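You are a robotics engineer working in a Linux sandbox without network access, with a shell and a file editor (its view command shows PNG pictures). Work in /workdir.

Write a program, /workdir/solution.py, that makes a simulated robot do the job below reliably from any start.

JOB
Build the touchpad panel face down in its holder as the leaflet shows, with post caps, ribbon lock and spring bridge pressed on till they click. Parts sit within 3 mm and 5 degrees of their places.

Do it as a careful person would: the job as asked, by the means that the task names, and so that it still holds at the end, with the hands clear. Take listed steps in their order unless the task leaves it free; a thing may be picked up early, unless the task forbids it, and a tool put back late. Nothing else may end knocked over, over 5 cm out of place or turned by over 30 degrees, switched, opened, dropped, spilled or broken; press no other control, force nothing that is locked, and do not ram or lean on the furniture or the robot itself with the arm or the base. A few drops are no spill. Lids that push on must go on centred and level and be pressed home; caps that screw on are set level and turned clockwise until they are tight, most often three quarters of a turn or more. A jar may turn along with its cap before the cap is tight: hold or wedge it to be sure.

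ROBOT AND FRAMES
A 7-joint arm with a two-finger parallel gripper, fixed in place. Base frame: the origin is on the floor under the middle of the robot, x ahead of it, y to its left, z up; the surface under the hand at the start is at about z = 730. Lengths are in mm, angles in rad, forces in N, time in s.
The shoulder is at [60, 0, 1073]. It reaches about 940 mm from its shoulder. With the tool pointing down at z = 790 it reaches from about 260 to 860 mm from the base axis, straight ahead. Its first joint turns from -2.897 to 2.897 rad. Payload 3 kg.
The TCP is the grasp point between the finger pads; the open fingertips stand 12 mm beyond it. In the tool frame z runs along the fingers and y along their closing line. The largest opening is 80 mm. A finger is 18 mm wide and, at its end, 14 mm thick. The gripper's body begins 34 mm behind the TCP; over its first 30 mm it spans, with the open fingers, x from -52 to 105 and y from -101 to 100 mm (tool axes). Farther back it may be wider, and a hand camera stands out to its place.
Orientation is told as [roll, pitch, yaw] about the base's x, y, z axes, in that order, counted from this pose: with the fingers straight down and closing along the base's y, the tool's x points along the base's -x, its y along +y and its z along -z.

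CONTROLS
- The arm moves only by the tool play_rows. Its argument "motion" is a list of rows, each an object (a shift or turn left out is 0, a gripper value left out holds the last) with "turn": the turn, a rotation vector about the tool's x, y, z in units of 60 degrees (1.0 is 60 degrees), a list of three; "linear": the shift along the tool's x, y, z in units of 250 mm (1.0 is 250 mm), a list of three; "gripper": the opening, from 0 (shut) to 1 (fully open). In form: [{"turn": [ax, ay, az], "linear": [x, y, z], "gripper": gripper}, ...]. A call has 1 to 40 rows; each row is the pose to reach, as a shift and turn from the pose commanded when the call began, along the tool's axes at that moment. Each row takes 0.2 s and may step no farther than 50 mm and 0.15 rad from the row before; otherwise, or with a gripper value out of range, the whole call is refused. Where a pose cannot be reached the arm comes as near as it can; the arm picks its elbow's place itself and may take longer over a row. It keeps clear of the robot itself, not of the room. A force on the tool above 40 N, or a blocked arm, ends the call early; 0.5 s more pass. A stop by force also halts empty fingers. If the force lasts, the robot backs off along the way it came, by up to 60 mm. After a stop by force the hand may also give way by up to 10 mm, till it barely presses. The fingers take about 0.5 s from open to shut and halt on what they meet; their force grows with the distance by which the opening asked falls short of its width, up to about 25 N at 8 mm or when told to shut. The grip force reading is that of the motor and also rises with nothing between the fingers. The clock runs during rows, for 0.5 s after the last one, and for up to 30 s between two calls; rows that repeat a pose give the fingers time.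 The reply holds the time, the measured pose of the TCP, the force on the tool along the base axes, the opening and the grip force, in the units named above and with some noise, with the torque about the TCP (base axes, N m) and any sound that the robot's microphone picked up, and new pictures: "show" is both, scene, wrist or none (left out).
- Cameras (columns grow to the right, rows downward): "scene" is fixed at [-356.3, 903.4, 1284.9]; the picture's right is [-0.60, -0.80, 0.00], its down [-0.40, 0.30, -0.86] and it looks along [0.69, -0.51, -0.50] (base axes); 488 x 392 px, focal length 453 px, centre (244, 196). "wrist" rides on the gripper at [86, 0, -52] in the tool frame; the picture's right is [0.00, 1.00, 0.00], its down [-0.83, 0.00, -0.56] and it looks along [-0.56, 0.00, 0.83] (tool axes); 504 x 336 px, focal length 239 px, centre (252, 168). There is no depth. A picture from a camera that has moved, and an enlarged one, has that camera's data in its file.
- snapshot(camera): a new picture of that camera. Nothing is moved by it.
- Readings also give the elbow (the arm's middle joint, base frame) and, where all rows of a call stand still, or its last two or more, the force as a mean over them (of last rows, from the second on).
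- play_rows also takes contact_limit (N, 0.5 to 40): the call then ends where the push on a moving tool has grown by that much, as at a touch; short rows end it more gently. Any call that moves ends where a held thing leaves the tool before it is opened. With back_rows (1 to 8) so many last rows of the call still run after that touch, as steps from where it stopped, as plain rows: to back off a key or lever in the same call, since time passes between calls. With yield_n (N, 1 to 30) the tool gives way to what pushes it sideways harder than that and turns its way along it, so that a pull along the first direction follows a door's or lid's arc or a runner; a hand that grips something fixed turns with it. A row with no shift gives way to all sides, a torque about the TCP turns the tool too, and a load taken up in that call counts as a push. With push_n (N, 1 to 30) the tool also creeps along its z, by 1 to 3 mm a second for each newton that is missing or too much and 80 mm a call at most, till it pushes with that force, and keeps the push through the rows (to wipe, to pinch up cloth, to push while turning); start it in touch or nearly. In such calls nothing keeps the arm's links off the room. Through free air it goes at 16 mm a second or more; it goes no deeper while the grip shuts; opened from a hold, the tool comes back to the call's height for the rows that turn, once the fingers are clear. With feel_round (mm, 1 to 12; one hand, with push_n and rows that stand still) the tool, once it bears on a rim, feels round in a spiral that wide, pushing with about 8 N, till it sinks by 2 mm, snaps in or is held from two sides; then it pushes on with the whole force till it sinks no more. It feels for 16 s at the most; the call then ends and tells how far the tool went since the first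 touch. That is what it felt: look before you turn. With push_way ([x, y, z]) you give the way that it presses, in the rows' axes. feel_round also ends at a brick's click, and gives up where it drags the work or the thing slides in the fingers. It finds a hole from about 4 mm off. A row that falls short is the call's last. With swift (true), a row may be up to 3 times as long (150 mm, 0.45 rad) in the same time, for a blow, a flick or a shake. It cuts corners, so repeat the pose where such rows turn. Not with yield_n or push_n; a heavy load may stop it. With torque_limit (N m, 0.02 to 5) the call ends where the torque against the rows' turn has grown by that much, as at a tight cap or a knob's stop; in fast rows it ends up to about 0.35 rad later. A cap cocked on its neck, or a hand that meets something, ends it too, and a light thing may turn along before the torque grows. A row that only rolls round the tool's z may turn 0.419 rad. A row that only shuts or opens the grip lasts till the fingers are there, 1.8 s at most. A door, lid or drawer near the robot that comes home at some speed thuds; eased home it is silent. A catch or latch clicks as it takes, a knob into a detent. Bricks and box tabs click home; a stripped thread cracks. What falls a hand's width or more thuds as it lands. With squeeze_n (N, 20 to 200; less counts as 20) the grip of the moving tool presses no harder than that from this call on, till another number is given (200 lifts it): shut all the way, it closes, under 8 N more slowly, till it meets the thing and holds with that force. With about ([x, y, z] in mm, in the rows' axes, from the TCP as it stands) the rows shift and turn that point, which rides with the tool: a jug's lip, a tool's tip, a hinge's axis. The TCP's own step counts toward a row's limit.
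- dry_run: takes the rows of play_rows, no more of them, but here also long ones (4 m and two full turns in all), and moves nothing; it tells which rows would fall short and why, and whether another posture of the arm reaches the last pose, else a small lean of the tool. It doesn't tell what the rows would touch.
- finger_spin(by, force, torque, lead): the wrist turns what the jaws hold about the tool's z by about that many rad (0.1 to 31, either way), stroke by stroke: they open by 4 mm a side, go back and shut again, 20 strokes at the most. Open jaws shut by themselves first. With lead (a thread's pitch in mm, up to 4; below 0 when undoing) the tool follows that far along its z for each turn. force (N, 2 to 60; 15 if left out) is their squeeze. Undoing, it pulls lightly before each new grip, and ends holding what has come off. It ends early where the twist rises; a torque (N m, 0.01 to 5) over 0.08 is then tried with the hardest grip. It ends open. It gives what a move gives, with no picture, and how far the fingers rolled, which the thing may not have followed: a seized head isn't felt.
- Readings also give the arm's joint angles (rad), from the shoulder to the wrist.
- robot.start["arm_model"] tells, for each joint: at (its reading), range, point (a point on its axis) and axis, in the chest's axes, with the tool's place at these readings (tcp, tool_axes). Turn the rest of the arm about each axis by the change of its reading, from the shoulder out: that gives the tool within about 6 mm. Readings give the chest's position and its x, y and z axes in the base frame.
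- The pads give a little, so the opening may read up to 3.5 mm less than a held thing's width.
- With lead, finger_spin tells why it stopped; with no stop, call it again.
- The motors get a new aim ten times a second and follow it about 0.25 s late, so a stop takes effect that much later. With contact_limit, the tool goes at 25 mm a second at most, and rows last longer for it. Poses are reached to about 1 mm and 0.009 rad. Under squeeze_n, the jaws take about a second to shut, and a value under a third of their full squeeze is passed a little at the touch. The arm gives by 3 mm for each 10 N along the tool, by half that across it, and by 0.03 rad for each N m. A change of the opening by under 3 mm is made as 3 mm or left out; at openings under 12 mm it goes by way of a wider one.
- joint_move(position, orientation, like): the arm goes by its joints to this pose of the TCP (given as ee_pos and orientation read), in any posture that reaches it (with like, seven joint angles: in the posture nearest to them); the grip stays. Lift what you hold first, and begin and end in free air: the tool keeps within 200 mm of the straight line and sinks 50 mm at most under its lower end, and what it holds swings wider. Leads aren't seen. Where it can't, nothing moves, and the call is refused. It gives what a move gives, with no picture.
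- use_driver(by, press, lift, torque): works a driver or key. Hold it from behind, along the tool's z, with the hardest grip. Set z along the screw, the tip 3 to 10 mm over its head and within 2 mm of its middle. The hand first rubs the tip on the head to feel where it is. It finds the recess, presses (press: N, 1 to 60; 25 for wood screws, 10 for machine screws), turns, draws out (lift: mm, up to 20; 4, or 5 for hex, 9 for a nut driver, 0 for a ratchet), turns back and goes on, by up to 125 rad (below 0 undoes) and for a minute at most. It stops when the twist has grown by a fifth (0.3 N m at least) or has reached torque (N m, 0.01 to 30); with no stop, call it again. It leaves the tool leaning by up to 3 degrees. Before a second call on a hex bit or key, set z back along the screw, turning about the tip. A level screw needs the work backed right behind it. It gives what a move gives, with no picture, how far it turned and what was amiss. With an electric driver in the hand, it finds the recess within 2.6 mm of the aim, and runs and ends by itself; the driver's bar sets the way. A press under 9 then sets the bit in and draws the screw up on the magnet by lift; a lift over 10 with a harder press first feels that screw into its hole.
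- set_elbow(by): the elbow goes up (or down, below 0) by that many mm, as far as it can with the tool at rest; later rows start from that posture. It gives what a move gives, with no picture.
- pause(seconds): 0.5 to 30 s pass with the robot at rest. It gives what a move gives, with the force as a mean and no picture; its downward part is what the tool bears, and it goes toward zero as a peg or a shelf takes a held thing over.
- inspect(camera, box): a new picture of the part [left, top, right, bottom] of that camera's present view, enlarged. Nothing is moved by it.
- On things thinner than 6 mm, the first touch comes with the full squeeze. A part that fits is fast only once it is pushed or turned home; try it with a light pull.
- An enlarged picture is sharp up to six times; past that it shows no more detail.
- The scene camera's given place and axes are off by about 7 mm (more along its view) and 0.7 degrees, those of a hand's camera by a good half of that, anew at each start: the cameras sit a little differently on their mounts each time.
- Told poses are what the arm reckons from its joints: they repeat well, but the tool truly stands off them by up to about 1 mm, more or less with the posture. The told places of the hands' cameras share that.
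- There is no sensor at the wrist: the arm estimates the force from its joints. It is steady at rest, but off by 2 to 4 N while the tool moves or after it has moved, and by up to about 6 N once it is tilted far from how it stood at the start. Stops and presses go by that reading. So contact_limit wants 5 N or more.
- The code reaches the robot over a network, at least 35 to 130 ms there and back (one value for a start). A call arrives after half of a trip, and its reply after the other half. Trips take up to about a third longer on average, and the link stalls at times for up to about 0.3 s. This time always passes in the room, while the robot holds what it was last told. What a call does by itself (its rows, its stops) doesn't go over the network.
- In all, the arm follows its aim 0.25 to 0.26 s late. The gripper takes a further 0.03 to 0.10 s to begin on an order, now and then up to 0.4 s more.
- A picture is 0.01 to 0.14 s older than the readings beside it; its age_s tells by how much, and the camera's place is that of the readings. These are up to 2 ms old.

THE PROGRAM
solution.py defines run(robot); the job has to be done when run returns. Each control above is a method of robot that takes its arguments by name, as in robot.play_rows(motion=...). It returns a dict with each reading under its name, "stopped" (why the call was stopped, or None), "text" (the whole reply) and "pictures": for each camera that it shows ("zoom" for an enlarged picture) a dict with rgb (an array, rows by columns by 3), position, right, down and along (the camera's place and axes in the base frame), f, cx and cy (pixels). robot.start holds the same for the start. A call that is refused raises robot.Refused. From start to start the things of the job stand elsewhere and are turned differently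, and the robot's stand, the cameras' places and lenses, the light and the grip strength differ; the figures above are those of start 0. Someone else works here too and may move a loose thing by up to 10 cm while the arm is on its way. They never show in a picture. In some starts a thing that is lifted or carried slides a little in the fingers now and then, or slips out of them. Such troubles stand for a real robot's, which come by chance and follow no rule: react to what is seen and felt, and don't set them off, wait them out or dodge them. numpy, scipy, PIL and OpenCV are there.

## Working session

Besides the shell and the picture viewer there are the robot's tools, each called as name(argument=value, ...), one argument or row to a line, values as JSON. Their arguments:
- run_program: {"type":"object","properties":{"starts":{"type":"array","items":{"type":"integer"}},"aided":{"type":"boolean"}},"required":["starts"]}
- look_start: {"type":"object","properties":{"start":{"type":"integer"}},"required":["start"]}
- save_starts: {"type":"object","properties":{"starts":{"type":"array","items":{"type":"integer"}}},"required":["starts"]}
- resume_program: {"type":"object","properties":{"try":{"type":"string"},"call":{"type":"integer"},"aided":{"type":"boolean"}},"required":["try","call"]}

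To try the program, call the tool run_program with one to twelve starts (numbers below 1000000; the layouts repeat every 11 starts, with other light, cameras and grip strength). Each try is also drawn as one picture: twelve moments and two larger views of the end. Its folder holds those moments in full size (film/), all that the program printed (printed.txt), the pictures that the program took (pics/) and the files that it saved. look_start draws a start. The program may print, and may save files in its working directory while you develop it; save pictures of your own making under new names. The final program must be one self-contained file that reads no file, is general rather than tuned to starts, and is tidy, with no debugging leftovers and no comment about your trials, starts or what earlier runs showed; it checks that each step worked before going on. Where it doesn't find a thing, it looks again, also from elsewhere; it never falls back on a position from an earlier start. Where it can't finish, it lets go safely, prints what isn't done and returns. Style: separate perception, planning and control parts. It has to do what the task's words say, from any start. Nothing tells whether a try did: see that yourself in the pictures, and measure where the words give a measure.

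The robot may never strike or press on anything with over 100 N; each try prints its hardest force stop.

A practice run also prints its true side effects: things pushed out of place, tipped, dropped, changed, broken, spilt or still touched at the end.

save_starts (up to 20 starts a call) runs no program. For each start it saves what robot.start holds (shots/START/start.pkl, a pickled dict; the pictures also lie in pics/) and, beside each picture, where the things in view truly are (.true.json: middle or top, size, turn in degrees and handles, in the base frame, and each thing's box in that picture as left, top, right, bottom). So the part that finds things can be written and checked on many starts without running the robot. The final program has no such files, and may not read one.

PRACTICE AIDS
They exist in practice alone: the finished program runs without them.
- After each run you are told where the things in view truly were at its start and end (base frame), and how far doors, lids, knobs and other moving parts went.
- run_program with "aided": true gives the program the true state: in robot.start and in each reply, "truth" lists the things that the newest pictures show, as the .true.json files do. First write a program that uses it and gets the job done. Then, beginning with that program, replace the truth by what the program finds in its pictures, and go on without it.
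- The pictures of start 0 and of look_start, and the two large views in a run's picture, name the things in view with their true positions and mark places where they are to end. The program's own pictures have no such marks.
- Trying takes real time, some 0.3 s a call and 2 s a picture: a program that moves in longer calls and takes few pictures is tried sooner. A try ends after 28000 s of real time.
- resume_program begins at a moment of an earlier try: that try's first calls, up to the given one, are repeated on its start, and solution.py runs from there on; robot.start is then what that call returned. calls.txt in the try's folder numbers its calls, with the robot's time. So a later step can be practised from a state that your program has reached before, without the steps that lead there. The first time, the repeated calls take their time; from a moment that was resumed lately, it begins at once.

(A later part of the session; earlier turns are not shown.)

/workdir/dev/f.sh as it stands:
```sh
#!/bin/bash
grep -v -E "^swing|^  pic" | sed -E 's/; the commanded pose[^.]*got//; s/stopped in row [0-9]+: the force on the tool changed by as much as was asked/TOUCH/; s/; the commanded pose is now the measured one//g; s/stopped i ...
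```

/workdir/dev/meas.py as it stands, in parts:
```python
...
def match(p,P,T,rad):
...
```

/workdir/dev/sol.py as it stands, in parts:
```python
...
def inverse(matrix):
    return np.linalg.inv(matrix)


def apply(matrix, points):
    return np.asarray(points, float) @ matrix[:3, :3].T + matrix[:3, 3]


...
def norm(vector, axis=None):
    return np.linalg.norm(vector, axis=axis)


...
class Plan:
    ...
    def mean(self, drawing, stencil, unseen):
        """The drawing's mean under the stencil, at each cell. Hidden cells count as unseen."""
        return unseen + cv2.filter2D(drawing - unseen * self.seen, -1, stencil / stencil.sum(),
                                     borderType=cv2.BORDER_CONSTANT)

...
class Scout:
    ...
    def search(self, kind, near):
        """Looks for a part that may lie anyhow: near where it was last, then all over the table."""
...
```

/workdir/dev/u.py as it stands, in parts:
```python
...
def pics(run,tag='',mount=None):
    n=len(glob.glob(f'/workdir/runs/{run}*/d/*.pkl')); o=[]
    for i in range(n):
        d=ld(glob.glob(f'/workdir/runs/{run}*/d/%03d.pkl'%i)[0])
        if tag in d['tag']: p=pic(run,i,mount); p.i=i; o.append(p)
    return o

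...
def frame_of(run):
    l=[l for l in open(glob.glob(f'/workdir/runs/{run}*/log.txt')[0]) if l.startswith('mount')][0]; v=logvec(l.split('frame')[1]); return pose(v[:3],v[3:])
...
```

```bash
cd /workdir/runs && python3 - <<'E'
import glob,re,numpy as np
for f in sorted(glob.glob('021_start*/log.txt')):
    kind=''
    for l in open(f):
        if l.startswith('STEP'): kind=l.split('(')[0][5:]
        m=re.match(r'identified \[(.*?)\] ([\d.]+) ([\d.]+) \((.*?)\) T\((.*?) yaw',l)
        if not m: continue
        p=np.array(m.group(1).split(),float); e=np.linalg.norm([float(x) for x in m.group(5).split()]); mer=float(m.group(3))
        inside=abs(p[0])<160 and abs(p[1])<85
        if (e<6 and (inside or mer<.55)) or (e>=6 and mer>.40 and p[1]<150):
            print(f[9:11],kind[:12],p.astype(int).tolist(),m.group(2),mer,'('+m.group(4)+')','TRUE' if e<6 else 'false %.0f'%e)
E
```

```text
58 display lens [-122, 20, 10] 3.14 0.46 (0.53, 250, 0.88, 1.0) false 94
58 display lens [103, 45, 11] 1.2 0.46 (0.65, 199, 0.87, 0.85) false 292
59 grey spacer  [-74, -35, 16] 0.0 0.65 (0.76, 193, 0.94, 1.0) TRUE
59 grey spacer  [-5, -39, 14] 1.57 0.81 (0.95, 140, 0.99, 1.0) TRUE
59 grey spacer  [-5, -39, 14] 1.57 0.78 (0.92, 143, 0.99, 1.0) TRUE
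59 grey spacer  [0, -28, 14] 1.57 0.76 (0.89, 143, 1.0, 1.0) TRUE
59 grey spacer  [0, -27, 14] 1.57 0.8 (0.94, 140, 1.0, 1.0) TRUE
59 post cap  [-117, 12, 33] 1.57 0.59 (0.79, 132, 0.79, 1.0) TRUE
59 spring bridg [140, 9, -3] 0.25 0.41 (0.72, 144, 0.63, 0.85) false 130
60 ribbon lock  [100, 38, 16] 0.57 0.74 (0.98, 236, 0.94, 0.85) TRUE
60 ribbon lock  [102, 38, 16] 0.55 0.74 (0.98, 238, 0.94, 0.85) TRUE
61 backing plat [-151, 33, 32] 0.34 0.77 (0.99, 664, 0.91, 0.85) TRUE
61 grey spacer  [52, 49, 12] 1.01 0.49 (0.82, 103, 0.77, 0.85) false 91
61 grey spacer  [-125, -52, 15] 1.56 0.43 (0.53, 167, 0.83, 1.0) false 11
61 grey spacer  [-126, -46, 14] 1.21 0.44 (0.77, 60, 0.9, 0.85) false 8
61 grey spacer  [-260, -160, 0] 1.57 0.48 (0.73, 102, 0.66, 1.0) false 183
61 grey spacer  [-260, -160, 0] 1.57 0.48 (0.74, 92, 0.66, 1.0) false 183
61 grey spacer  [-260, -160, 0] 1.57 0.5 (0.76, 101, 0.66, 1.0) false 183
61 grey spacer  [-260, -160, 0] 1.57 0.5 (0.8, 76, 0.66, 1.0) false 183
62 touchpad  [113, -76, 24] 0.58 0.69 (0.94, 419, 0.84, 0.85) TRUE
62 grey spacer  [-123, 8, 14] 1.57 0.8 (0.93, 155, 0.98, 1.0) TRUE
62 grey spacer  [-124, -51, 17] 1.84 0.47 (0.74, 112, 0.82, 0.85) false 9
62 grey spacer  [-135, 64, 2] 1.97 0.5 (0.87, 69, 0.83, 0.85) false 109
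62 grey spacer  [-86, 61, 7] 1.11 0.51 (0.85, 96, 0.76, 0.85) false 111
62 circuit boar [-87, -83, 28] 0.47 0.67 (0.95, 675, 0.73, 0.85) TRUE
62 circuit boar [-87, -83, 28] 0.47 0.66 (0.94, 669, 0.73, 0.85) TRUE
63 touchpad  [13, 10, 22] 0.06 0.67 (0.93, 422, 0.81, 0.85) TRUE
63 grey spacer  [-126, 42, 14] 1.57 0.46 (0.58, 140, 0.88, 1.0) false 161
63 grey spacer  [-129, 42, 14] 1.58 0.47 (0.6, 139, 0.82, 1.0) false 163
64 circuit boar [-131, -18, 39] 0.33 0.63 (0.91, 645, 0.72, 0.85) TRUE
64 post cap  [-68, 9, 33] 1.57 0.5 (0.7, 164, 0.67, 1.0) TRUE
64 ribbon lock  [78, -28, 10] 0.0 0.73 (0.91, 203, 0.81, 1.0) TRUE
64 ribbon lock  [78, -28, 10] 0.0 0.73 (0.91, 203, 0.81, 1.0) TRUE
64 ribbon lock  [78, -28, 10] 0.0 0.71 (0.89, 203, 0.8, 1.0) TRUE
64 ribbon lock  [78, -28, 10] 0.0 0.74 (0.93, 203, 0.8, 1.0) TRUE
64 ribbon lock  [78, -28, 10] 0.0 0.72 (0.89, 204, 0.82, 1.0) TRUE
64 ribbon lock  [78, -28, 10] 0.0 0.69 (0.87, 203, 0.8, 1.0) TRUE
64 ribbon lock  [78, -27, 10] 0.0 0.7 (0.87, 204, 0.81, 1.0) TRUE
65 grey spacer  [-120, 9, 18] 0.01 0.65 (0.92, 224, 0.86, 0.85) TRUE
65 grey spacer  [26, 73, 8] 0.0 0.67 (0.87, 196, 0.74, 1.0) TRUE
65 circuit boar [-72, 10, 38] 0.25 0.64 (0.91, 647, 0.73, 0.85) TRUE
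65 post cap  [-125, 32, 32] 0.0 0.61 (0.82, 154, 0.75, 1.0) TRUE
65 post cap  [-99, -160, 1] 1.57 0.54 (0.66, 180, 0.86, 1.0) TRUE
66 post cap  [-72, 11, 33] 1.57 0.57 (0.75, 163, 0.75, 1.0) TRUE
66 post cap  [-78, 20, 33] 1.57 0.54 (0.78, 120, 0.71, 1.0) TRUE
66 post cap  [-79, 21, 33] 1.57 0.56 (0.81, 114, 0.7, 1.0) TRUE
66 post cap  [-82, 21, 33] 1.57 0.52 (0.79, 110, 0.64, 1.0) TRUE
66 post cap  [-77, 23, 33] 1.57 0.56 (0.78, 120, 0.73, 1.0) TRUE
66 post cap  [-102, 41, 42] 1.53 0.5 (0.79, 169, 0.72, 0.85) TRUE
66 post cap  [-102, 41, 42] 0.2 0.38 (0.63, 176, 0.66, 0.85) TRUE
66 post cap  [-103, 42, 41] 0.14 0.34 (0.57, 179, 0.63, 0.85) TRUE
67 post cap  [-89, -42, 33] 1.57 0.68 (0.83, 156, 0.89, 1.0) TRUE
```

```bash
cd /workdir/dev && python3 - <<'E'
from u import *
for run in ('021_start61','021_start63','021_start62'):
    F=frame_of(run); seen={}
    for p in pics(run):
        for t in p.d['truth'] or []:
            if t['name'] in('grey spacer','button spring'):
                k=(t['name'][:4],tuple((apply(inverse(F),t['centre'])/8).round().astype(int)*8),t['tilt']); seen.setdefault(k,[]).append(p.i)
    print(run,[(k[0],[int(x) for x in k[1]],k[2],v[0],v[-1]) for k,v in seen.items()])
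E
cd ../runs; grep -n -E "INJECT|FAIL|STEP|^identified|^take|recover" 021_start61/log.txt | sed -n '/STEP grey/,$p' | cut -c1-130 | head -70
```

```text
021_start61 [('grey', [-128, 112, 0], 0, 0, 58), ('grey', [-160, -176, 0], 0, 0, 62), ('grey', [0, -192, 0], 0, 0, 69), ('grey', [16, -152, 0], 0, 0, 66), ('butt', [472, 32, 0], 0, 0, 47), ('grey', [-120, -40, 48], 0, 59, 59), ('grey', [-120, -40, 16], 0, 60, 129), ('grey', [-120, 48, 48], 1, 63, 63), ('grey', [-120, 40, 16], 0, 64, 93), ('grey', [48, -40, 48], 1, 67, 67), ('grey', [48, -40, 16], 0, 68, 129), ('grey', [8, -136, 0], 0, 70, 129), ('grey', [-120, 48, 16], 0, 94, 129)]
021_start63 [('grey', [224, -200, 0], 0, 0, 121), ('grey', [288, -176, 0], 0, 0, 124), ('grey', [-8, -216, 0], 0, 0, 113), ('grey', [112, -176, 0], 0, 0, 36), ('butt', [64, 120, 0], 0, 0, 177), ('grey', [-48, -96, 0], 90, 37, 102), ('grey', [-224, -56, 0], 90, 103, 105), ('grey', [-224, -56, 0], 180, 110, 110), ('grey', [-120, -40, 48], 180, 111, 111), ('grey', [-120, -40, 16], 180, 112, 184), ('grey', [80, -160, 0], 0, 114, 117), ('grey', [-120, 40, 48], 1, 118, 118), ('grey', [-120, 40, 16], 0, 119, 182), ('grey', [48, -40, 48], 0, 122, 122), ('grey', [48, -40, 16], 0, 123, 184), ('grey', [168, -72, 0], 0, 125, 140), ('grey', [176, -72, 0], 0, 141, 141), ('grey', [48, 48, 48], 0, 142, 142), ('grey', [48, 48, 16], 0, 143, 184), ('grey', [-120, 48, 16], 0, 143, 184), ('grey', [48, 40, 16], 0, 151, 182), ('butt', [96, 0, 40], 1, 178, 178), ('butt', [96, 0, 24], 0, 179, 182), ('butt', [104, 0, 24], 0, 183, 184)]
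021_start62 [('grey', [-320, -208, 0], 0, 0, 153), ('grey', [-32, 160, 0], 0, 0, 165), ('grey', [40, -112, 0], 0, 0, 68), ('grey', [-96, 112, 0], 0, 0, 43), ('butt', [-128, -168, 0], 0, 0, 259), ('grey', [-128, 8, 16], 90, 44, 52), ('grey', [-184, 16, 0], 90, 53, 56), ('grey', [-224, 24, 0], 90, 57, 59), ('grey', [-216, 24, 0], 0, 60, 64), ('grey', [-120, -40, 48], 0, 65, 65), ('grey', [-120, -40, 16], 0, 66, 275), ('grey', [16, -96, 0], 0, 69, 150), ('grey', [-120, -48, 16], 0, 120, 163), ('grey', [-120, 40, 48], 0, 151, 151), ('grey', [-120, 40, 16], 0, 152, 275), ('grey', [-88, -104, 0], 0, 154, 162), ('grey', [48, -40, 48], 0, 163, 163), ('grey', [48, -40, 16], 0, 164, 275), ('grey', [-40, 104, 0], 0, 166, 166), ('grey', [-40, 104, 0], 1, 167, 167), ('grey', [48, 48, 48], 0, 168, 168), ('grey', [48, 40, 16], 0, 169, 273), ('grey', [48, 48, 16], 0, 224, 275), ('butt', [-72, -128, 0], 0, 260, 268), ('butt', [96, 0, 40], 0, 269, 269), ('butt', [96, 0, 24], 0, 270, 275)]
214:STEP grey spacer (-121, -43, 9) 456.9
221:take 467.5 [0.3 -0.1 -0.5|-0.003 0.003 0.004] 11.0 33.0 None
232:STEP grey spacer (-121, 43, 9) 482.7
239:take 491.6 [-0.6 0.1 -0.8|0.002 0.002 -0.006] 11.0 32.9 None
250:STEP grey spacer (49, -43, 9) 507.9
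257:take 518.7 [-0.1 -0.3 -0.1|0.001 -0.001 -0.000] 10.8 32.9 None
268:STEP grey spacer (49, 43, 9) 532.0
275:take 541.1 [0.1 0.1 -0.4|0.005 0.000 0.002] 10.8 33.1 None
277:INJECT grey spacer 0.38 169
279:FAIL the grey spacer slipped out of the fingers
287:identified [110. -15.   7.] 1.79 0.19 (0.28, 144, 0.88, 0.85) T(-62.0 23.8 10.5 yaw 70 tilt 0)
292:identified [109.  -2.   6.] 1.8 0.17 (0.25, 139, 0.91, 0.85) T(-71.1 14.0 11.9 yaw 70 tilt 0)
297:identified [52. 49. 12.] 1.01 0.49 (0.82, 103, 0.77, 0.85) T(-66.1 -62.3 5.2 yaw 0 tilt 0)
298:recover ([-0.89, 0.7, 0.0, 0.0, 0.0, 0.0], 9.3)
299:FAIL there is no room to set down the grey spacer
321:identified [148.  62.   6.] 1.57 0.32 (0.48, 131, 0.64, 1.0) T(-143.6 -3.9 11.9 yaw -122 tilt 0)
326:identified [146.  33.   6.] 1.57 0.29 (0.43, 114, 0.65, 1.0) T(-122.0 15.2 11.7 yaw -106 tilt 0)
331:identified [-125.  -52.   15.] 1.56 0.43 (0.53, 167, 0.83, 1.0) T(10.4 3.7 2.8 yaw 61 tilt 0)
332:recover ([0.0, 0.0, 0.0, 0.0, 0.0, 3.0], 4.0)
334:take 698.6 [-0.0 0.2 -0.3|-0.001 -0.000 0.007] 9.1 33.2 None
336:FAIL the grey spacer slipped out of the fingers
352:identified [-137.   42.    9.] 1.03 0.35 (0.5, 162, 0.91, 0.85) T(14.3 -9.8 8.8 yaw -157 tilt 0)
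357:identified [88. 23. 10.] 1.12 0.17 (0.26, 145, 0.8, 0.85) T(-72.0 -18.6 8.1 yaw 79 tilt 0)
362:identified [-126.  -46.   14.] 1.21 0.44 (0.77, 60, 0.9, 0.85) T(7.4 -1.1 3.9 yaw -146 tilt 0)
363:recover ([3.01, -0.4, -24.0, -0.18, 0.0, 0.0], 5.9)
365:take 798.9 [-0.3 -0.7 -0.2|-0.000 -0.005 -0.001] 0.0 6.7 None
366:FAIL the grey spacer could not be gripped
382:identified [-260. -160.   -0.] 1.57 0.48 (0.73, 102, 0.66, 1.0) T(181.8 -12.6 17.8 yaw 150 tilt 0)
383:recover ([0.0, 0.2, -24.0, -0.18, 0.0, 0.0], 4.4)
385:take 877.2 [1.0 -0.5 -2.9|0.002 0.002 0.000] 0.0 9.4 None
386:FAIL the grey spacer could not be gripped
394:identified [-260. -160.   -0.] 1.57 0.48 (0.74, 92, 0.66, 1.0) T(181.3 -12.6 18.0 yaw 149 tilt 0)
395:recover ([0.0, 0.2, -24.0, -0.18, 0.0, 0.0], 4.4)
397:take 933.4 [0.4 -0.6 -3.1|0.002 0.003 -0.001] 0.0 15.3 None
398:FAIL the grey spacer could not be gripped
406:identified [-260. -160.   -0.] 1.57 0.5 (0.76, 101, 0.66, 1.0) T(181.8 -12.6 17.7 yaw 150 tilt 0)
407:recover ([0.0, 0.2, -24.0, -0.18, 0.0, 0.0], 4.4)
409:take 989.4 [0.4 0.6 -2.5|0.002 0.000 -0.000] 0.0 23.0 None
410:FAIL the grey spacer could not be gripped
418:identified [-260. -160.   -0.] 1.57 0.5 (0.8, 76, 0.66, 1.0) T(181.5 -12.5 18.0 yaw -29 tilt 0)
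419:recover ([3.14, 0.2, -24.0, -0.18, 0.0, 0.0], 4.4)
421:take 1045.6 [0.4 -0.4 -3.3|0.000 -0.001 0.002] 0.0 25.7 None
422:FAIL the grey spacer could not be gripped
```

```bash
cd /workdir/runs && n=$(grep -n "does not click" 021_start59/log.txt | cut -d: -f1); sed -n "$((n-14)),$((n+12))p" 021_start59/log.txt | grep -v "^combed" | ../dev/f.sh 170; echo; sed -n '/STEP button spring/,$p' 021_start59/log.txt | grep -v "^combed\|^again" | ../dev/f.sh 150 | head -40
```

```text
again post cap 16 [1.7, 0.79, [0.87, 0.91, 0.96, 1.  , 1.  , 4.7 ], 1.7, 0.79, [0.87, 0.91, 0.96, 1.  , 1.  , 4.7 ]]
examined post cap [-1.1 -1.5 0.0|0.000 0.000 -0.000] True T-0.5 0.2 -0.0 yaw 0 tilt 0
take 1226.4 [0.1 -0.4 0.1|-0.003 0.002 0.006] 12.8 45.1 None
held [-0.6 -0.1 1.2|-0.001 -0.005 0.000] 0.83 52 T0.8 0.7 0.1 yaw 0 tilt 0
held [-0.3 -0.2 1.0|0.000 -0.003 0.000] 0.85 52 T0.4 0.5 0.2 yaw 0 tilt 0
local frame [-0.8 0.2 -0.0|-0.000 0.000 0.000] 0.52 58
hover 1236.3 [-0.5 -0.4 9.6|-0.001 0.003 0.000] F [-1.3, 1.4, 1.8] 12.8  
lower 1238.2 [-0.1 0.5 3.4|-0.001 0.003 0.000] F [-1.3, 0.5, 3.4] 12.8 TOUCH
push 1240.3 [0.2 0.8 2.0|0.002 -0.004 0.001] F [-7.7, -4.4, 26.7] 12.8  
pressed 1.871368282625781 False
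FAIL the post cap does not click
placed [-0.3 0.3 2.7|0.001 -0.003 0.000] 0.92 89 1.0 0.85 0 T-0.4 0.2 2.9 yaw 0 tilt 1
pressed 0.9713682826258037 True
placed [0.1 0.2 -0.2|0.002 -0.003 -0.000] 0.79 90 1.0 0.85 0 T-0.4 0.2 0.4 yaw 0 tilt 0
STEP post cap 49, 43, 27.6 1265.6
fetch post cap [-0.05, 0.3, 0.0, 0.0, 0.0, 0.0], 1.7 [186. 158.   0.]
again post cap 16 [1.3, 0.76, [0.8 , 0.89, 1.  , 1.  , 1.  , 4.74], 1.3, 0.76, [0.8 , 0.89, 1.  , 1.  , 1.  , 4.74]]
examined post cap [-0.7 -1.1 0.0|0.000 0.000 -0.000] True T-0.0 0.0 -0.0 yaw 0 tilt 0

STEP button spring 99, 0, 15 1371.9
fetch button spring  [182.  11.   0.]
coil 0.271
examined button spring [-0.3 -0.1 0.0|0.000 0.000 -0.000] True T0.2 -0.0 -0.0 yaw 0 tilt 0
take 1382.3 [-0.5 0.6 0.2|0.005 -0.000 -0.003] 12.8 44.7 None
held [0.1 0.1 -0.3|-0.003 0.001 0.000] 0.75 69 T-0.3 -0.4 0.1 yaw 0 tilt 0
held [-0.2 0.2 -0.1|-0.003 -0.006 0.000] 0.67 70 T-0.3 0.7 -0.7 yaw 0 tilt 1
local frame [0.6 0.0 0.0|0.000 -0.000 -0.000] 1.0 16
hover 1390.1 [0.4 -0.2 13.3|-0.001 0.004 -0.000] F [-1.9, 1.6, 2.4] 12.8  stops so far: 1, the hardest at 57 N
lower 1391.7 [1.0 -0.2 9.0|-0.001 0.004 -0.000] F [-1.8, 1.3, 0.2] 12.8 TOUCH
feel 1399.0 [-3.5 -1.6 -0.2|-0.001 -0.014 -0.007] F [-0.7, 2.1, 1.9] 12.8 SANK went: [-2.6, -4.1, 0.2] stops so far: 1, the hardest at 57 N SANK
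placed [-1.6 -0.5 -1.4|0.000 -0.002 0.000] 0.85 80 1.0 0.98 0 T-2.2 -1.1 -0.0 yaw 0 tilt 0
STEP spring bridge 99, 0, 16 1404.3
fetch spring bridge  [351.  -7.   0.]
examined spring bridge [-1.5 0.3 0.0|0.000 0.000 -0.003] True T-0.7 -0.2 -0.0 yaw -1 tilt 0
take 1414.5 [1.0 -0.3 0.4|0.005 0.000 0.002] 21.2 42.9 None
INJECT spring bridge 0.36 79
DROPPED spring bridge None [227.337  -5.56   85.871]
FAIL the spring bridge slipped out of the fingers
identified [140.   9.  -3.] 0.25 0.41 0.72, 144, 0.63, 0.85 T79.9 -101.4 10.4 yaw 2 tilt 0
identified [269.  -6.   7.] 0.0 0.75 0.84, 313, 0.91, 1.0 T-0.6 -0.3 0.2 yaw 0 tilt 0
fetch spring bridge  [269.  -6.   0.]
examined spring bridge [-0.2 0.0 0.0|0.000 0.000 -0.000] True T-0.7 -0.1 -0.0 yaw 0 tilt 0
take 1458.4 [0.1 -0.5 0.6|0.005 0.002 0.001] 21.2 43.4 None
held [-0.3 -0.1 0.7|-0.009 -0.003 -0.001] 0.87 99 T0.6 0.8 0.0 yaw 0 tilt 1
held [-0.3 -0.1 0.7|-0.011 -0.001 -0.002] 0.86 99 T0.8 1.0 -0.6 yaw 0 tilt 1
local frame [0.5 -1.0 -0.0|0.000 0.000 -0.001] 0.97 65
hover 1464.0 [-0.2 0.2 12.5|0.002 -0.003 -0.004] F [-1.8, 1.9, 1.8] 21.2  stops so far: 1, the hardest at 57 N
lower 1466.2 [-0.6 -0.6 1.1|-0.000 -0.001 -0.004] F [-2.3, -0.1, 6.8] 21.2  stops so far: 1, the hardest at 57 N
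push 1468.3 [-0.3 -0.9 -0.2|-0.000 0.008 -0.003] F [-10.5, -6.0, 27.3] 21.2  heard: snap stops so far: 1, the hardest at 57 N
placed [-0.3 -1.2 -0.5|0.000 -0.000 -0.001] 1.0 123 1.0 0.97 0 T0.2 1.0 0.0 yaw -0 tilt 0
END 1476.1
```

```bash
cd /workdir/runs && python3 - <<'E'
import glob,re,numpy as np,collections
D=collections.defaultdict(list); C=collections.Counter()
for f in sorted(glob.glob('01[678]_start*/log.txt')+glob.glob('021_start*/log.txt')):
    kind='';last=None;feel=False
    for l in list(open(f))+['STEP end(']:
        if l.startswith('STEP') or l.startswith('END'):
            if last is not None: D[kind].append(last+[feel])
            kind=l.split('(')[0][5:]; last=None; feel=False
        if l.startswith('feel'): feel=True
        if l.startswith('placed'):
            m=re.search(r'T\((\S+) (\S+) (\S+) yaw (\S+) tilt (\d+)',l)
            last=[float(x) for x in m.groups()] if m else None
        if l.startswith('FAIL'): last=None
for k,v in D.items():
    v=np.array(v,float); r=np.hypot(v[:,0],v[:,1])
    print(k,len(v),'xy',np.percentile(r,[50,90,100]).round(1),'z',np.percentile(v[:,2],[0,50,100]),'yaw',np.abs(v[:,3]).max(),'tilt',sorted(set(v[:,4]))[-3:],'feel',v[:,5].mean().round(2))
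E
n=$(grep -n "could not be stood" 021_start65/log.txt | head -1 | cut -d: -f1); sed -n "$((n-62)),$((n))p" 021_start65/log.txt | grep -E "^(ident|recover|take|set down|FAIL)" | cut -c1-140; grep -B6 "out of reach" 021_start62/log.txt | cut -c1-160; cat ../src/b_shapes.py | sed -n '/^def distance/,$p'
```

```text
touchpad  33 xy [0.9 1.6 3.5] z [-4.7  0.7  1.7] yaw 0.0 tilt [np.float64(0.0)] feel 0.09
display lens  32 xy [0.9 1.8 3.2] z [-4.7   0.45  1.4 ] yaw 1.0 tilt [np.float64(0.0)] feel 0.31
backing plate  31 xy [  0.9   1.6 320.3] z [-12.7   0.2   1.3] yaw 175.0 tilt [np.float64(0.0)] feel 0.03
grey spacer  123 xy [0.9 1.7 4.4] z [-4.9  0.3  3.9] yaw 0.0 tilt [np.float64(1.0), np.float64(179.0), np.float64(180.0)] feel 0.03
circuit board  30 xy [0.8 2.  4.3] z [-5.   0.1  1.8] yaw 0.0 tilt [np.float64(0.0), np.float64(1.0)] feel 0.1
post cap  116 xy [1.1 2.  4.6] z [-5.5  0.6  1.7] yaw 0.0 tilt [np.float64(0.0)] feel 0.19
ribbon lock  27 xy [1.3 2.4 3.2] z [-4.6  0.3  1.5] yaw 1.0 tilt [np.float64(0.0)] feel 0.78
door button  27 xy [1.  2.6 4.4] z [-4.8  0.4  9.2] yaw 1.0 tilt [np.float64(0.0), np.float64(15.0)] feel 0.33
button spring  27 xy [1.7 3.2 4.2] z [-4.8  0.2  7.2] yaw 0.0 tilt [np.float64(0.0), np.float64(15.0)] feel 0.52
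spring bridge  27 xy [1.1 1.7 3.7] z [-4.9  0.2  7.7] yaw 1.0 tilt [np.float64(0.0), np.float64(1.0)] feel 0.07
 9 xy [0.8 1.3 1.7] z [-1.2  0.   0.8] yaw 0.0 tilt [np.float64(0.0)] feel 0.78
identified [ -99. -159.    1.] 1.57 0.7 (0.85, 155, 0.91, 1.0) T(0.4 -0.5 0.4 yaw -90 tilt 90)
recover ([0.0, 0.0, 0.0, 0.0, 0.0, 0.0], 0.6)
take 1026.3 [0.0 -0.0 0.0|0.000 0.002 -0.000] 13.0 31.3 None
set down [0.3 0.2 0.4|0.000 -0.000 -0.001] [-100. -154.    1.] 1.57
identified [-100. -161.    1.] 1.57 0.7 (0.85, 155, 0.9, 1.0) T(0.7 -0.1 0.2 yaw -90 tilt 90)
recover ([0.0, 0.0, 0.0, 0.0, 0.0, 0.0], 0.6)
take 1063.1 [-0.3 -0.1 0.5|-0.002 -0.004 -0.000] 13.0 32.1 None
set down [0.3 -0.0 0.3|-0.002 -0.001 0.000] [-100. -154.    1.] 1.57
identified [-100. -160.    1.] 1.57 0.7 (0.85, 155, 0.9, 1.0) T(0.2 -0.3 0.3 yaw -90 tilt 90)
recover ([0.0, 0.0, 0.0, 0.0, 0.0, 0.0], 0.6)
take 1098.5 [-0.1 0.1 -0.7|-0.003 -0.005 0.002] 12.7 32.0 None
set down [-0.7 -0.3 0.5|0.003 0.003 0.002] [-100. -154.    1.] 1.57
identified [-100. -160.    1.] 1.57 0.67 (0.82, 154, 0.9, 1.0) T(0.0 -0.3 0.2 yaw -90 tilt 90)
recover ([0.0, 0.0, 0.0, 0.0, 0.0, 0.0], 0.6)
take 1134.2 [-0.1 0.2 0.0|0.000 -0.001 -0.002] 13.0 31.9 None
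set down [0.5 0.1 0.2|0.000 0.001 0.003] [-100. -154.    1.] 1.57
identified [-100. -160.    1.] 1.57 0.7 (0.85, 155, 0.9, 1.0) T(0.5 -0.1 0.3 yaw -90 tilt 90)
recover ([0.0, 0.0, 0.0, 0.0, 0.0, 0.0], 0.6)
take 1170.3 [0.2 0.3 -0.3|-0.007 0.003 0.000] 13.0 32.1 None
set down [0.5 0.3 0.6|0.000 -0.000 -0.000] [-100. -154.    1.] 1.57
FAIL the fallen post cap could not be stood up
swing 1185.5 None 
  pic 175 close
swing 1189.1 None 
  pic 176 close
identified [-87. -83.  28.] 0.47 0.67 (0.95, 675, 0.73, 0.85) T(-0.8 -0.1 0.2 yaw 0 tilt 27)
recover ([0.0, 0.1, 0.0, 0.0, 0.0, 0.0], 1.0)
FAIL a pose is out of reach
def distance(points, shape, place, most=60.0):
    """How near the points come to the shape's solids: below 0 inside them, and no more than most."""
    points = apply(inverse(place), points)
    low, high = shape.solids[:, :3], shape.solids[:, 3:6]
    points = points[np.all((points > low.min(0) - most) & (points < high.max(0) + most), axis=1)]
    offsets = np.abs(points[:, None] - (low + high) / 2)
    is_round = shape.solids[:, 6] > 0
    offsets[:, is_round, 0] = norm(offsets[:, is_round, :2], 2)
    offsets[:, is_round, 1] = 0
    excess = offsets - (high - low) / 2
    return np.min(norm(np.maximum(excess, 0), 2) + np.minimum(excess.max(2), 0), initial=most)


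def unit(vectors):
    return vectors / np.linalg.norm(vectors, axis=-1, keepdims=True)


def line(start, end, face_a, face_b, marked, step):
    count = int(np.clip(round(norm(end - start) / step), 1, 70))
    shares = (np.arange(count)[:, None] + 1.0) / (count + 1)
    rest = np.r_[unit(end - start), face_a, face_b, marked]
    return np.c_[start + shares * (end - start), np.tile(rest, (count, 1))]


def loft(outline, profile, marked=(), hollow=False, step=3.0):
    """The edges of a body with a profile of (inset, z) pairs. The rings whose
    numbers are marked show as creases too."""
    rings = [outline.corners(z, inset) for inset, z in profile]
    outward = np.cross(unit(np.roll(rings[0], -1, 0) - rings[0]), UP) * (-1 if hollow else 1)
    faces = [np.tile(-UP, (len(outward), 1))]
    for (inset_a, z_a), (inset_b, z_b) in zip(profile, profile[1:]):
        faces.append(unit(outward * (z_b - z_a) + UP * (inset_b - inset_a) * (-1 if hollow else 1)))
    faces.append(np.tile(UP, (len(outward), 1)))
    rows = []
    for k, ring in enumerate(rings):
        for i, corner in enumerate(ring):
            rows.append(line(corner, ring[(i + 1) % len(ring)], faces[k][i], faces[k + 1][i], k in marked, step))
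            if k and not hollow and corner[2] - rings[k - 1][i, 2] > 4:
                rows.append(line(rings[k - 1][i], corner, faces[k][i - 1], faces[k][i], False, min(step, 2)))
    return Shape(edges=np.vstack(rows))


def body(outline, low, high, bevel=0.0, foot_bevel=0.0, crease=False, step=3.0):
    profile = [(0, low + foot_bevel), (0, high - bevel)]
    if foot_bevel:
        profile.insert(0, (foot_bevel, low))
    if bevel:
        profile.append((bevel, high))
    shape = loft(outline, profile, [len(profile) - 1] if crease else [], step=step)
    shape.solids = np.r_[outline.corners(low).min(0), outline.corners(high).max(0), outline.width is None][None]
    return shape


def hole(outline, low, high, step=3.0):
    return loft(outline, [(0, low), (0, high)], hollow=True, step=step)


def mark(outline, z, step=3.0, face=UP):
    """A change of colour on a level face."""
    ring = outline.corners(z)
    return Shape(edges=np.vstack([line(a, b, face, face, True, step) for a, b in zip(ring, np.roll(ring, -1, 0))]))


def groove(outline, z):
    """A line round an upright wall."""
    ring = outline.corners(z)
    ends = [(a, b, unit(np.cross(b - a, UP))) for a, b in zip(ring, np.roll(ring, -1, 0))]
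    return Shape(edges=np.vstack([line(a, b, outward, outward, True, 3.0) for a, b, outward in ends]))


def thinned(shape, keep_every):
    return Shape(shape.edges[::keep_every], shape.solids)


def together(shapes):
    return sum(shapes, Shape())


def blocks(*prisms):
    """Solids without edges, each given by its outline's numbers, its bottom and its top."""
    return together(body(Outline(*outline), low, high).bulk() for outline, low, high in prisms)
```

```bash
cd /workdir/runs && grep -l -E "^placed.*tilt 15" 01[678]*/log.txt 021*/log.txt; f=$(grep -l -E "^placed.*tilt 15" 01[678]*/log.txt 021*/log.txt | head -1); sed -n '/STEP door/,$p' $f | ../dev/f.sh 160 | head -40; cat ../src/b_shapes.py | sed -n '1,/^def distance/p'
```

```text
016_start29/log.txt
STEP door button 99, 0, 0 637.1
fetch door button  [211. -64.   0.]
again door button 16 []
again door button 130 [0.9, 0.63, [0.74, 0.75, 0.98, 1.  , 1.  , 1.54]]
examined door button [0.0 0.9 0.0|0.000 0.000 0.003] True T0.5 -0.2 -0.8 yaw 0 tilt 0
take 645.5 [0.1 -0.6 -0.7|-0.004 0.001 -0.001] 27.0 43.1 None
held [0.6 -0.1 0.2|0.001 -0.009 0.003] 0.68 106 T-0.3 0.2 0.8 yaw 0 tilt 0
held [-0.6 0.0 0.0|-0.001 -0.002 -0.001] 0.79 102 T-0.4 0.2 0.3 yaw 0 tilt 1
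local frame [0.6 -0.6 0.0|-0.000 -0.000 0.000] 0.75 97
hover 653.6 [0.2 0.2 13.0|-0.007 -0.001 0.001] F [2.9, 3.6, 15.4] 27.0  
lower 654.8 [0.2 0.4 12.8|-0.004 -0.001 0.001] F [0.2, -0.1, 0.0] 27.0 TOUCH
feel 672.0 [3.0 -1.8 12.9|-0.006 -0.003 0.001] F [-2.4, 0.2, 7.3] 27.0  went: [-0.9, 3.2, 0.0]
placed [1.6 -2.9 0.2|0.008 -0.000 0.002] 0.34 196 T1.6 4.1 9.2 yaw -1 tilt 15
STEP button spring 99, 0, 15 677.2
fetch grey spacer  [-126. -165.    0.]
again grey spacer 16 [2.4, 0.66, [0.75, 0.83, 0.97, 1.  , 1.  , 4.62]]
coil 0.215
examined button spring [-0.0 -0.0 0.0|0.000 0.000 0.000] False T1.4 1.2 -0.8 yaw 0 tilt 0
fetch button spring  [-126. -165.    0.]
again grey spacer 16 [0.4, 0.66, [0.68, 0.93, 1.  , 1.  , 1.  , 4.67]]
coil 0.196
examined button spring [0.7 -0.5 0.0|0.000 0.000 -0.000] True T0.8 0.6 -0.8 yaw 0 tilt 0
take 686.5 [-0.5 -0.0 -0.2|-0.004 -0.004 -0.005] 12.5 42.9 None
held [-0.5 -0.1 0.7|0.000 -0.013 -0.000] 0.68 68 T-0.9 -0.4 0.8 yaw 0 tilt 0
held [-0.6 -0.1 0.7|-0.001 -0.018 -0.000] 0.68 68 T-1.2 0.4 0.4 yaw 0 tilt 0
local frame [0.7 -0.2 -0.0|-0.000 0.000 0.001] 0.81 26
hover 696.4 [-0.7 -0.6 19.2|-0.005 -0.003 -0.000] F [2.6, 1.0, 12.9] 12.5  
lower 697.7 [-0.9 0.5 18.5|0.003 0.003 -0.001] F [0.3, 0.5, 2.8] 12.5 TOUCH
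feel 714.9 [-2.1 -1.0 16.6|-0.002 0.001 0.008] F [0.4, 3.6, 8.1] 12.5  went: [1.3, -1.0, -1.8]
placed [1.9 -0.9 1.6|0.002 0.001 -0.000] 0.66 87 T2.6 1.3 7.2 yaw 0 tilt 15
STEP spring bridge 99, 0, 16 721.3
fetch spring bridge  [ 478. -108.    0.]
again spring bridge 130 [0.7, 0.44, [0.53, 0.91, 0.87, 1.  , 1.  , 1.48]]
examined spring bridge [-0.3 -1.7 0.0|0.000 0.000 -0.021] True T0.3 2.5 -0.8 yaw 0 tilt 0
take 729.4 [0.3 -0.2 0.5|-0.004 -0.000 0.002] 21.2 42.6 None
held [0.5 -0.1 2.8|-0.002 -0.010 -0.001] 0.65 127 T1.6 0.1 0.8 yaw 0 tilt 1
held [-0.2 -0.0 2.8|-0.003 -0.004 -0.001] 0.61 127 T1.4 0.0 1.3 yaw 0 tilt 0
local frame [0.1 -0.5 0.0|0.000 -0.000 -0.001] 0.94 65
hover 737.7 [0.2 0.4 12.2|0.003 -0.000 0.003] F [0.3, -0.8, -0.6] 21.2  
lower 739.3 [0.3 -0.7 6.2|0.003 -0.000 0.003] F [-0.4, 0.0, 1.7] 21.2 TOUCH

# ---------------------------------------------------------------------------
# Shapes: the edges and solids of things, with z up from their foot
# ---------------------------------------------------------------------------

UP = np.array([0.0, 0.0, 1.0])


@dataclass
class Outline:
    """A level rectangle, or a circle where only one size is given."""
    x: float
    y: float
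    length: float
    width: float = None

    def corners(self, z, inset=0.0):
        if self.width is None:
            angles = np.linspace(0, 2 * np.pi, 32, endpoint=False)
            plan = (self.length / 2 - inset) * np.c_[np.cos(angles), np.sin(angles)]
        else:
            half = np.array([self.length, self.width]) / 2 - inset
            plan = half * [[-1, -1], [1, -1], [1, 1], [-1, 1]]
        return np.c_[plan + [self.x, self.y], np.full(len(plan), z)]

    def border(self, z, step, inset=0.0):
        """Points all round, at most about a step apart."""
        corners = self.corners(z, inset)
        if self.width is None:
            return corners[::2 if self.length < 40 else 1]
        return np.vstack([np.linspace(a, b, int(norm(b - a) / step) + 1, endpoint=False)
                          for a, b in zip(corners, np.roll(corners, -1, 0))])


@dataclass
class Shape:
    """An edge row holds a point, its tangent, the normals of the two faces that
    meet there and whether it shows also when both of them are in view. A solid
    row holds the lowest and the highest corner and whether it is round."""
    edges: np.ndarray = field(default_factory=lambda: np.zeros((0, 13)))
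    solids: np.ndarray = field(default_factory=lambda: np.zeros((0, 7)))

    def __add__(self, other):
        return Shape(np.vstack([self.edges, other.edges]), np.vstack([self.solids, other.solids]))

    def moved(self, x=0.0, y=0.0, z=0.0):
        return Shape(self.edges + np.r_[x, y, z, np.zeros(10)], self.solids + [x, y, z, x, y, z, 0])

    def bulk(self):
        """The solids alone: they hide other edges but show none of their own."""
        return Shape(solids=self.solids)

    @cached_property
    def core(self):
        """The solids less their bevelled tops: what hides the shape's own edges."""
        solids = self.solids.copy()
        solids[:, 5] = np.maximum(solids[:, 5] - 1.6, solids[:, 2] + 0.5)
        return solids

    @cached_property
    def rims(self):
        """For each solid, points along the rims of its bottom and its top."""
        return [np.vstack([outline.border(z, 20) for z in (low, high)]) for outline, low, high in self.prisms()]

    @cached_property
    def skin(self):
        """Points all over the faces of the solids."""
        points = []
        for outline, low, high in self.prisms():
            points += [outline.border(z, 8) for z in np.linspace(low, high, int((high - low) / 12) + 2)]
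            points += [outline.border(z, 8, inset) for z in (low, high)
                       for inset in np.arange(7, min(outline.length, outline.width or np.inf) / 2, 8)]
        return np.vstack(points)

    def prisms(self):
        for low, high, is_round in zip(self.solids[:, :3], self.solids[:, 3:6], self.solids[:, 6]):
            yield Outline(*(low + high)[:2] / 2, *(high - low)[:1 if is_round else 2]), low[2], high[2]


def distance(points, shape, place, most=60.0):
```

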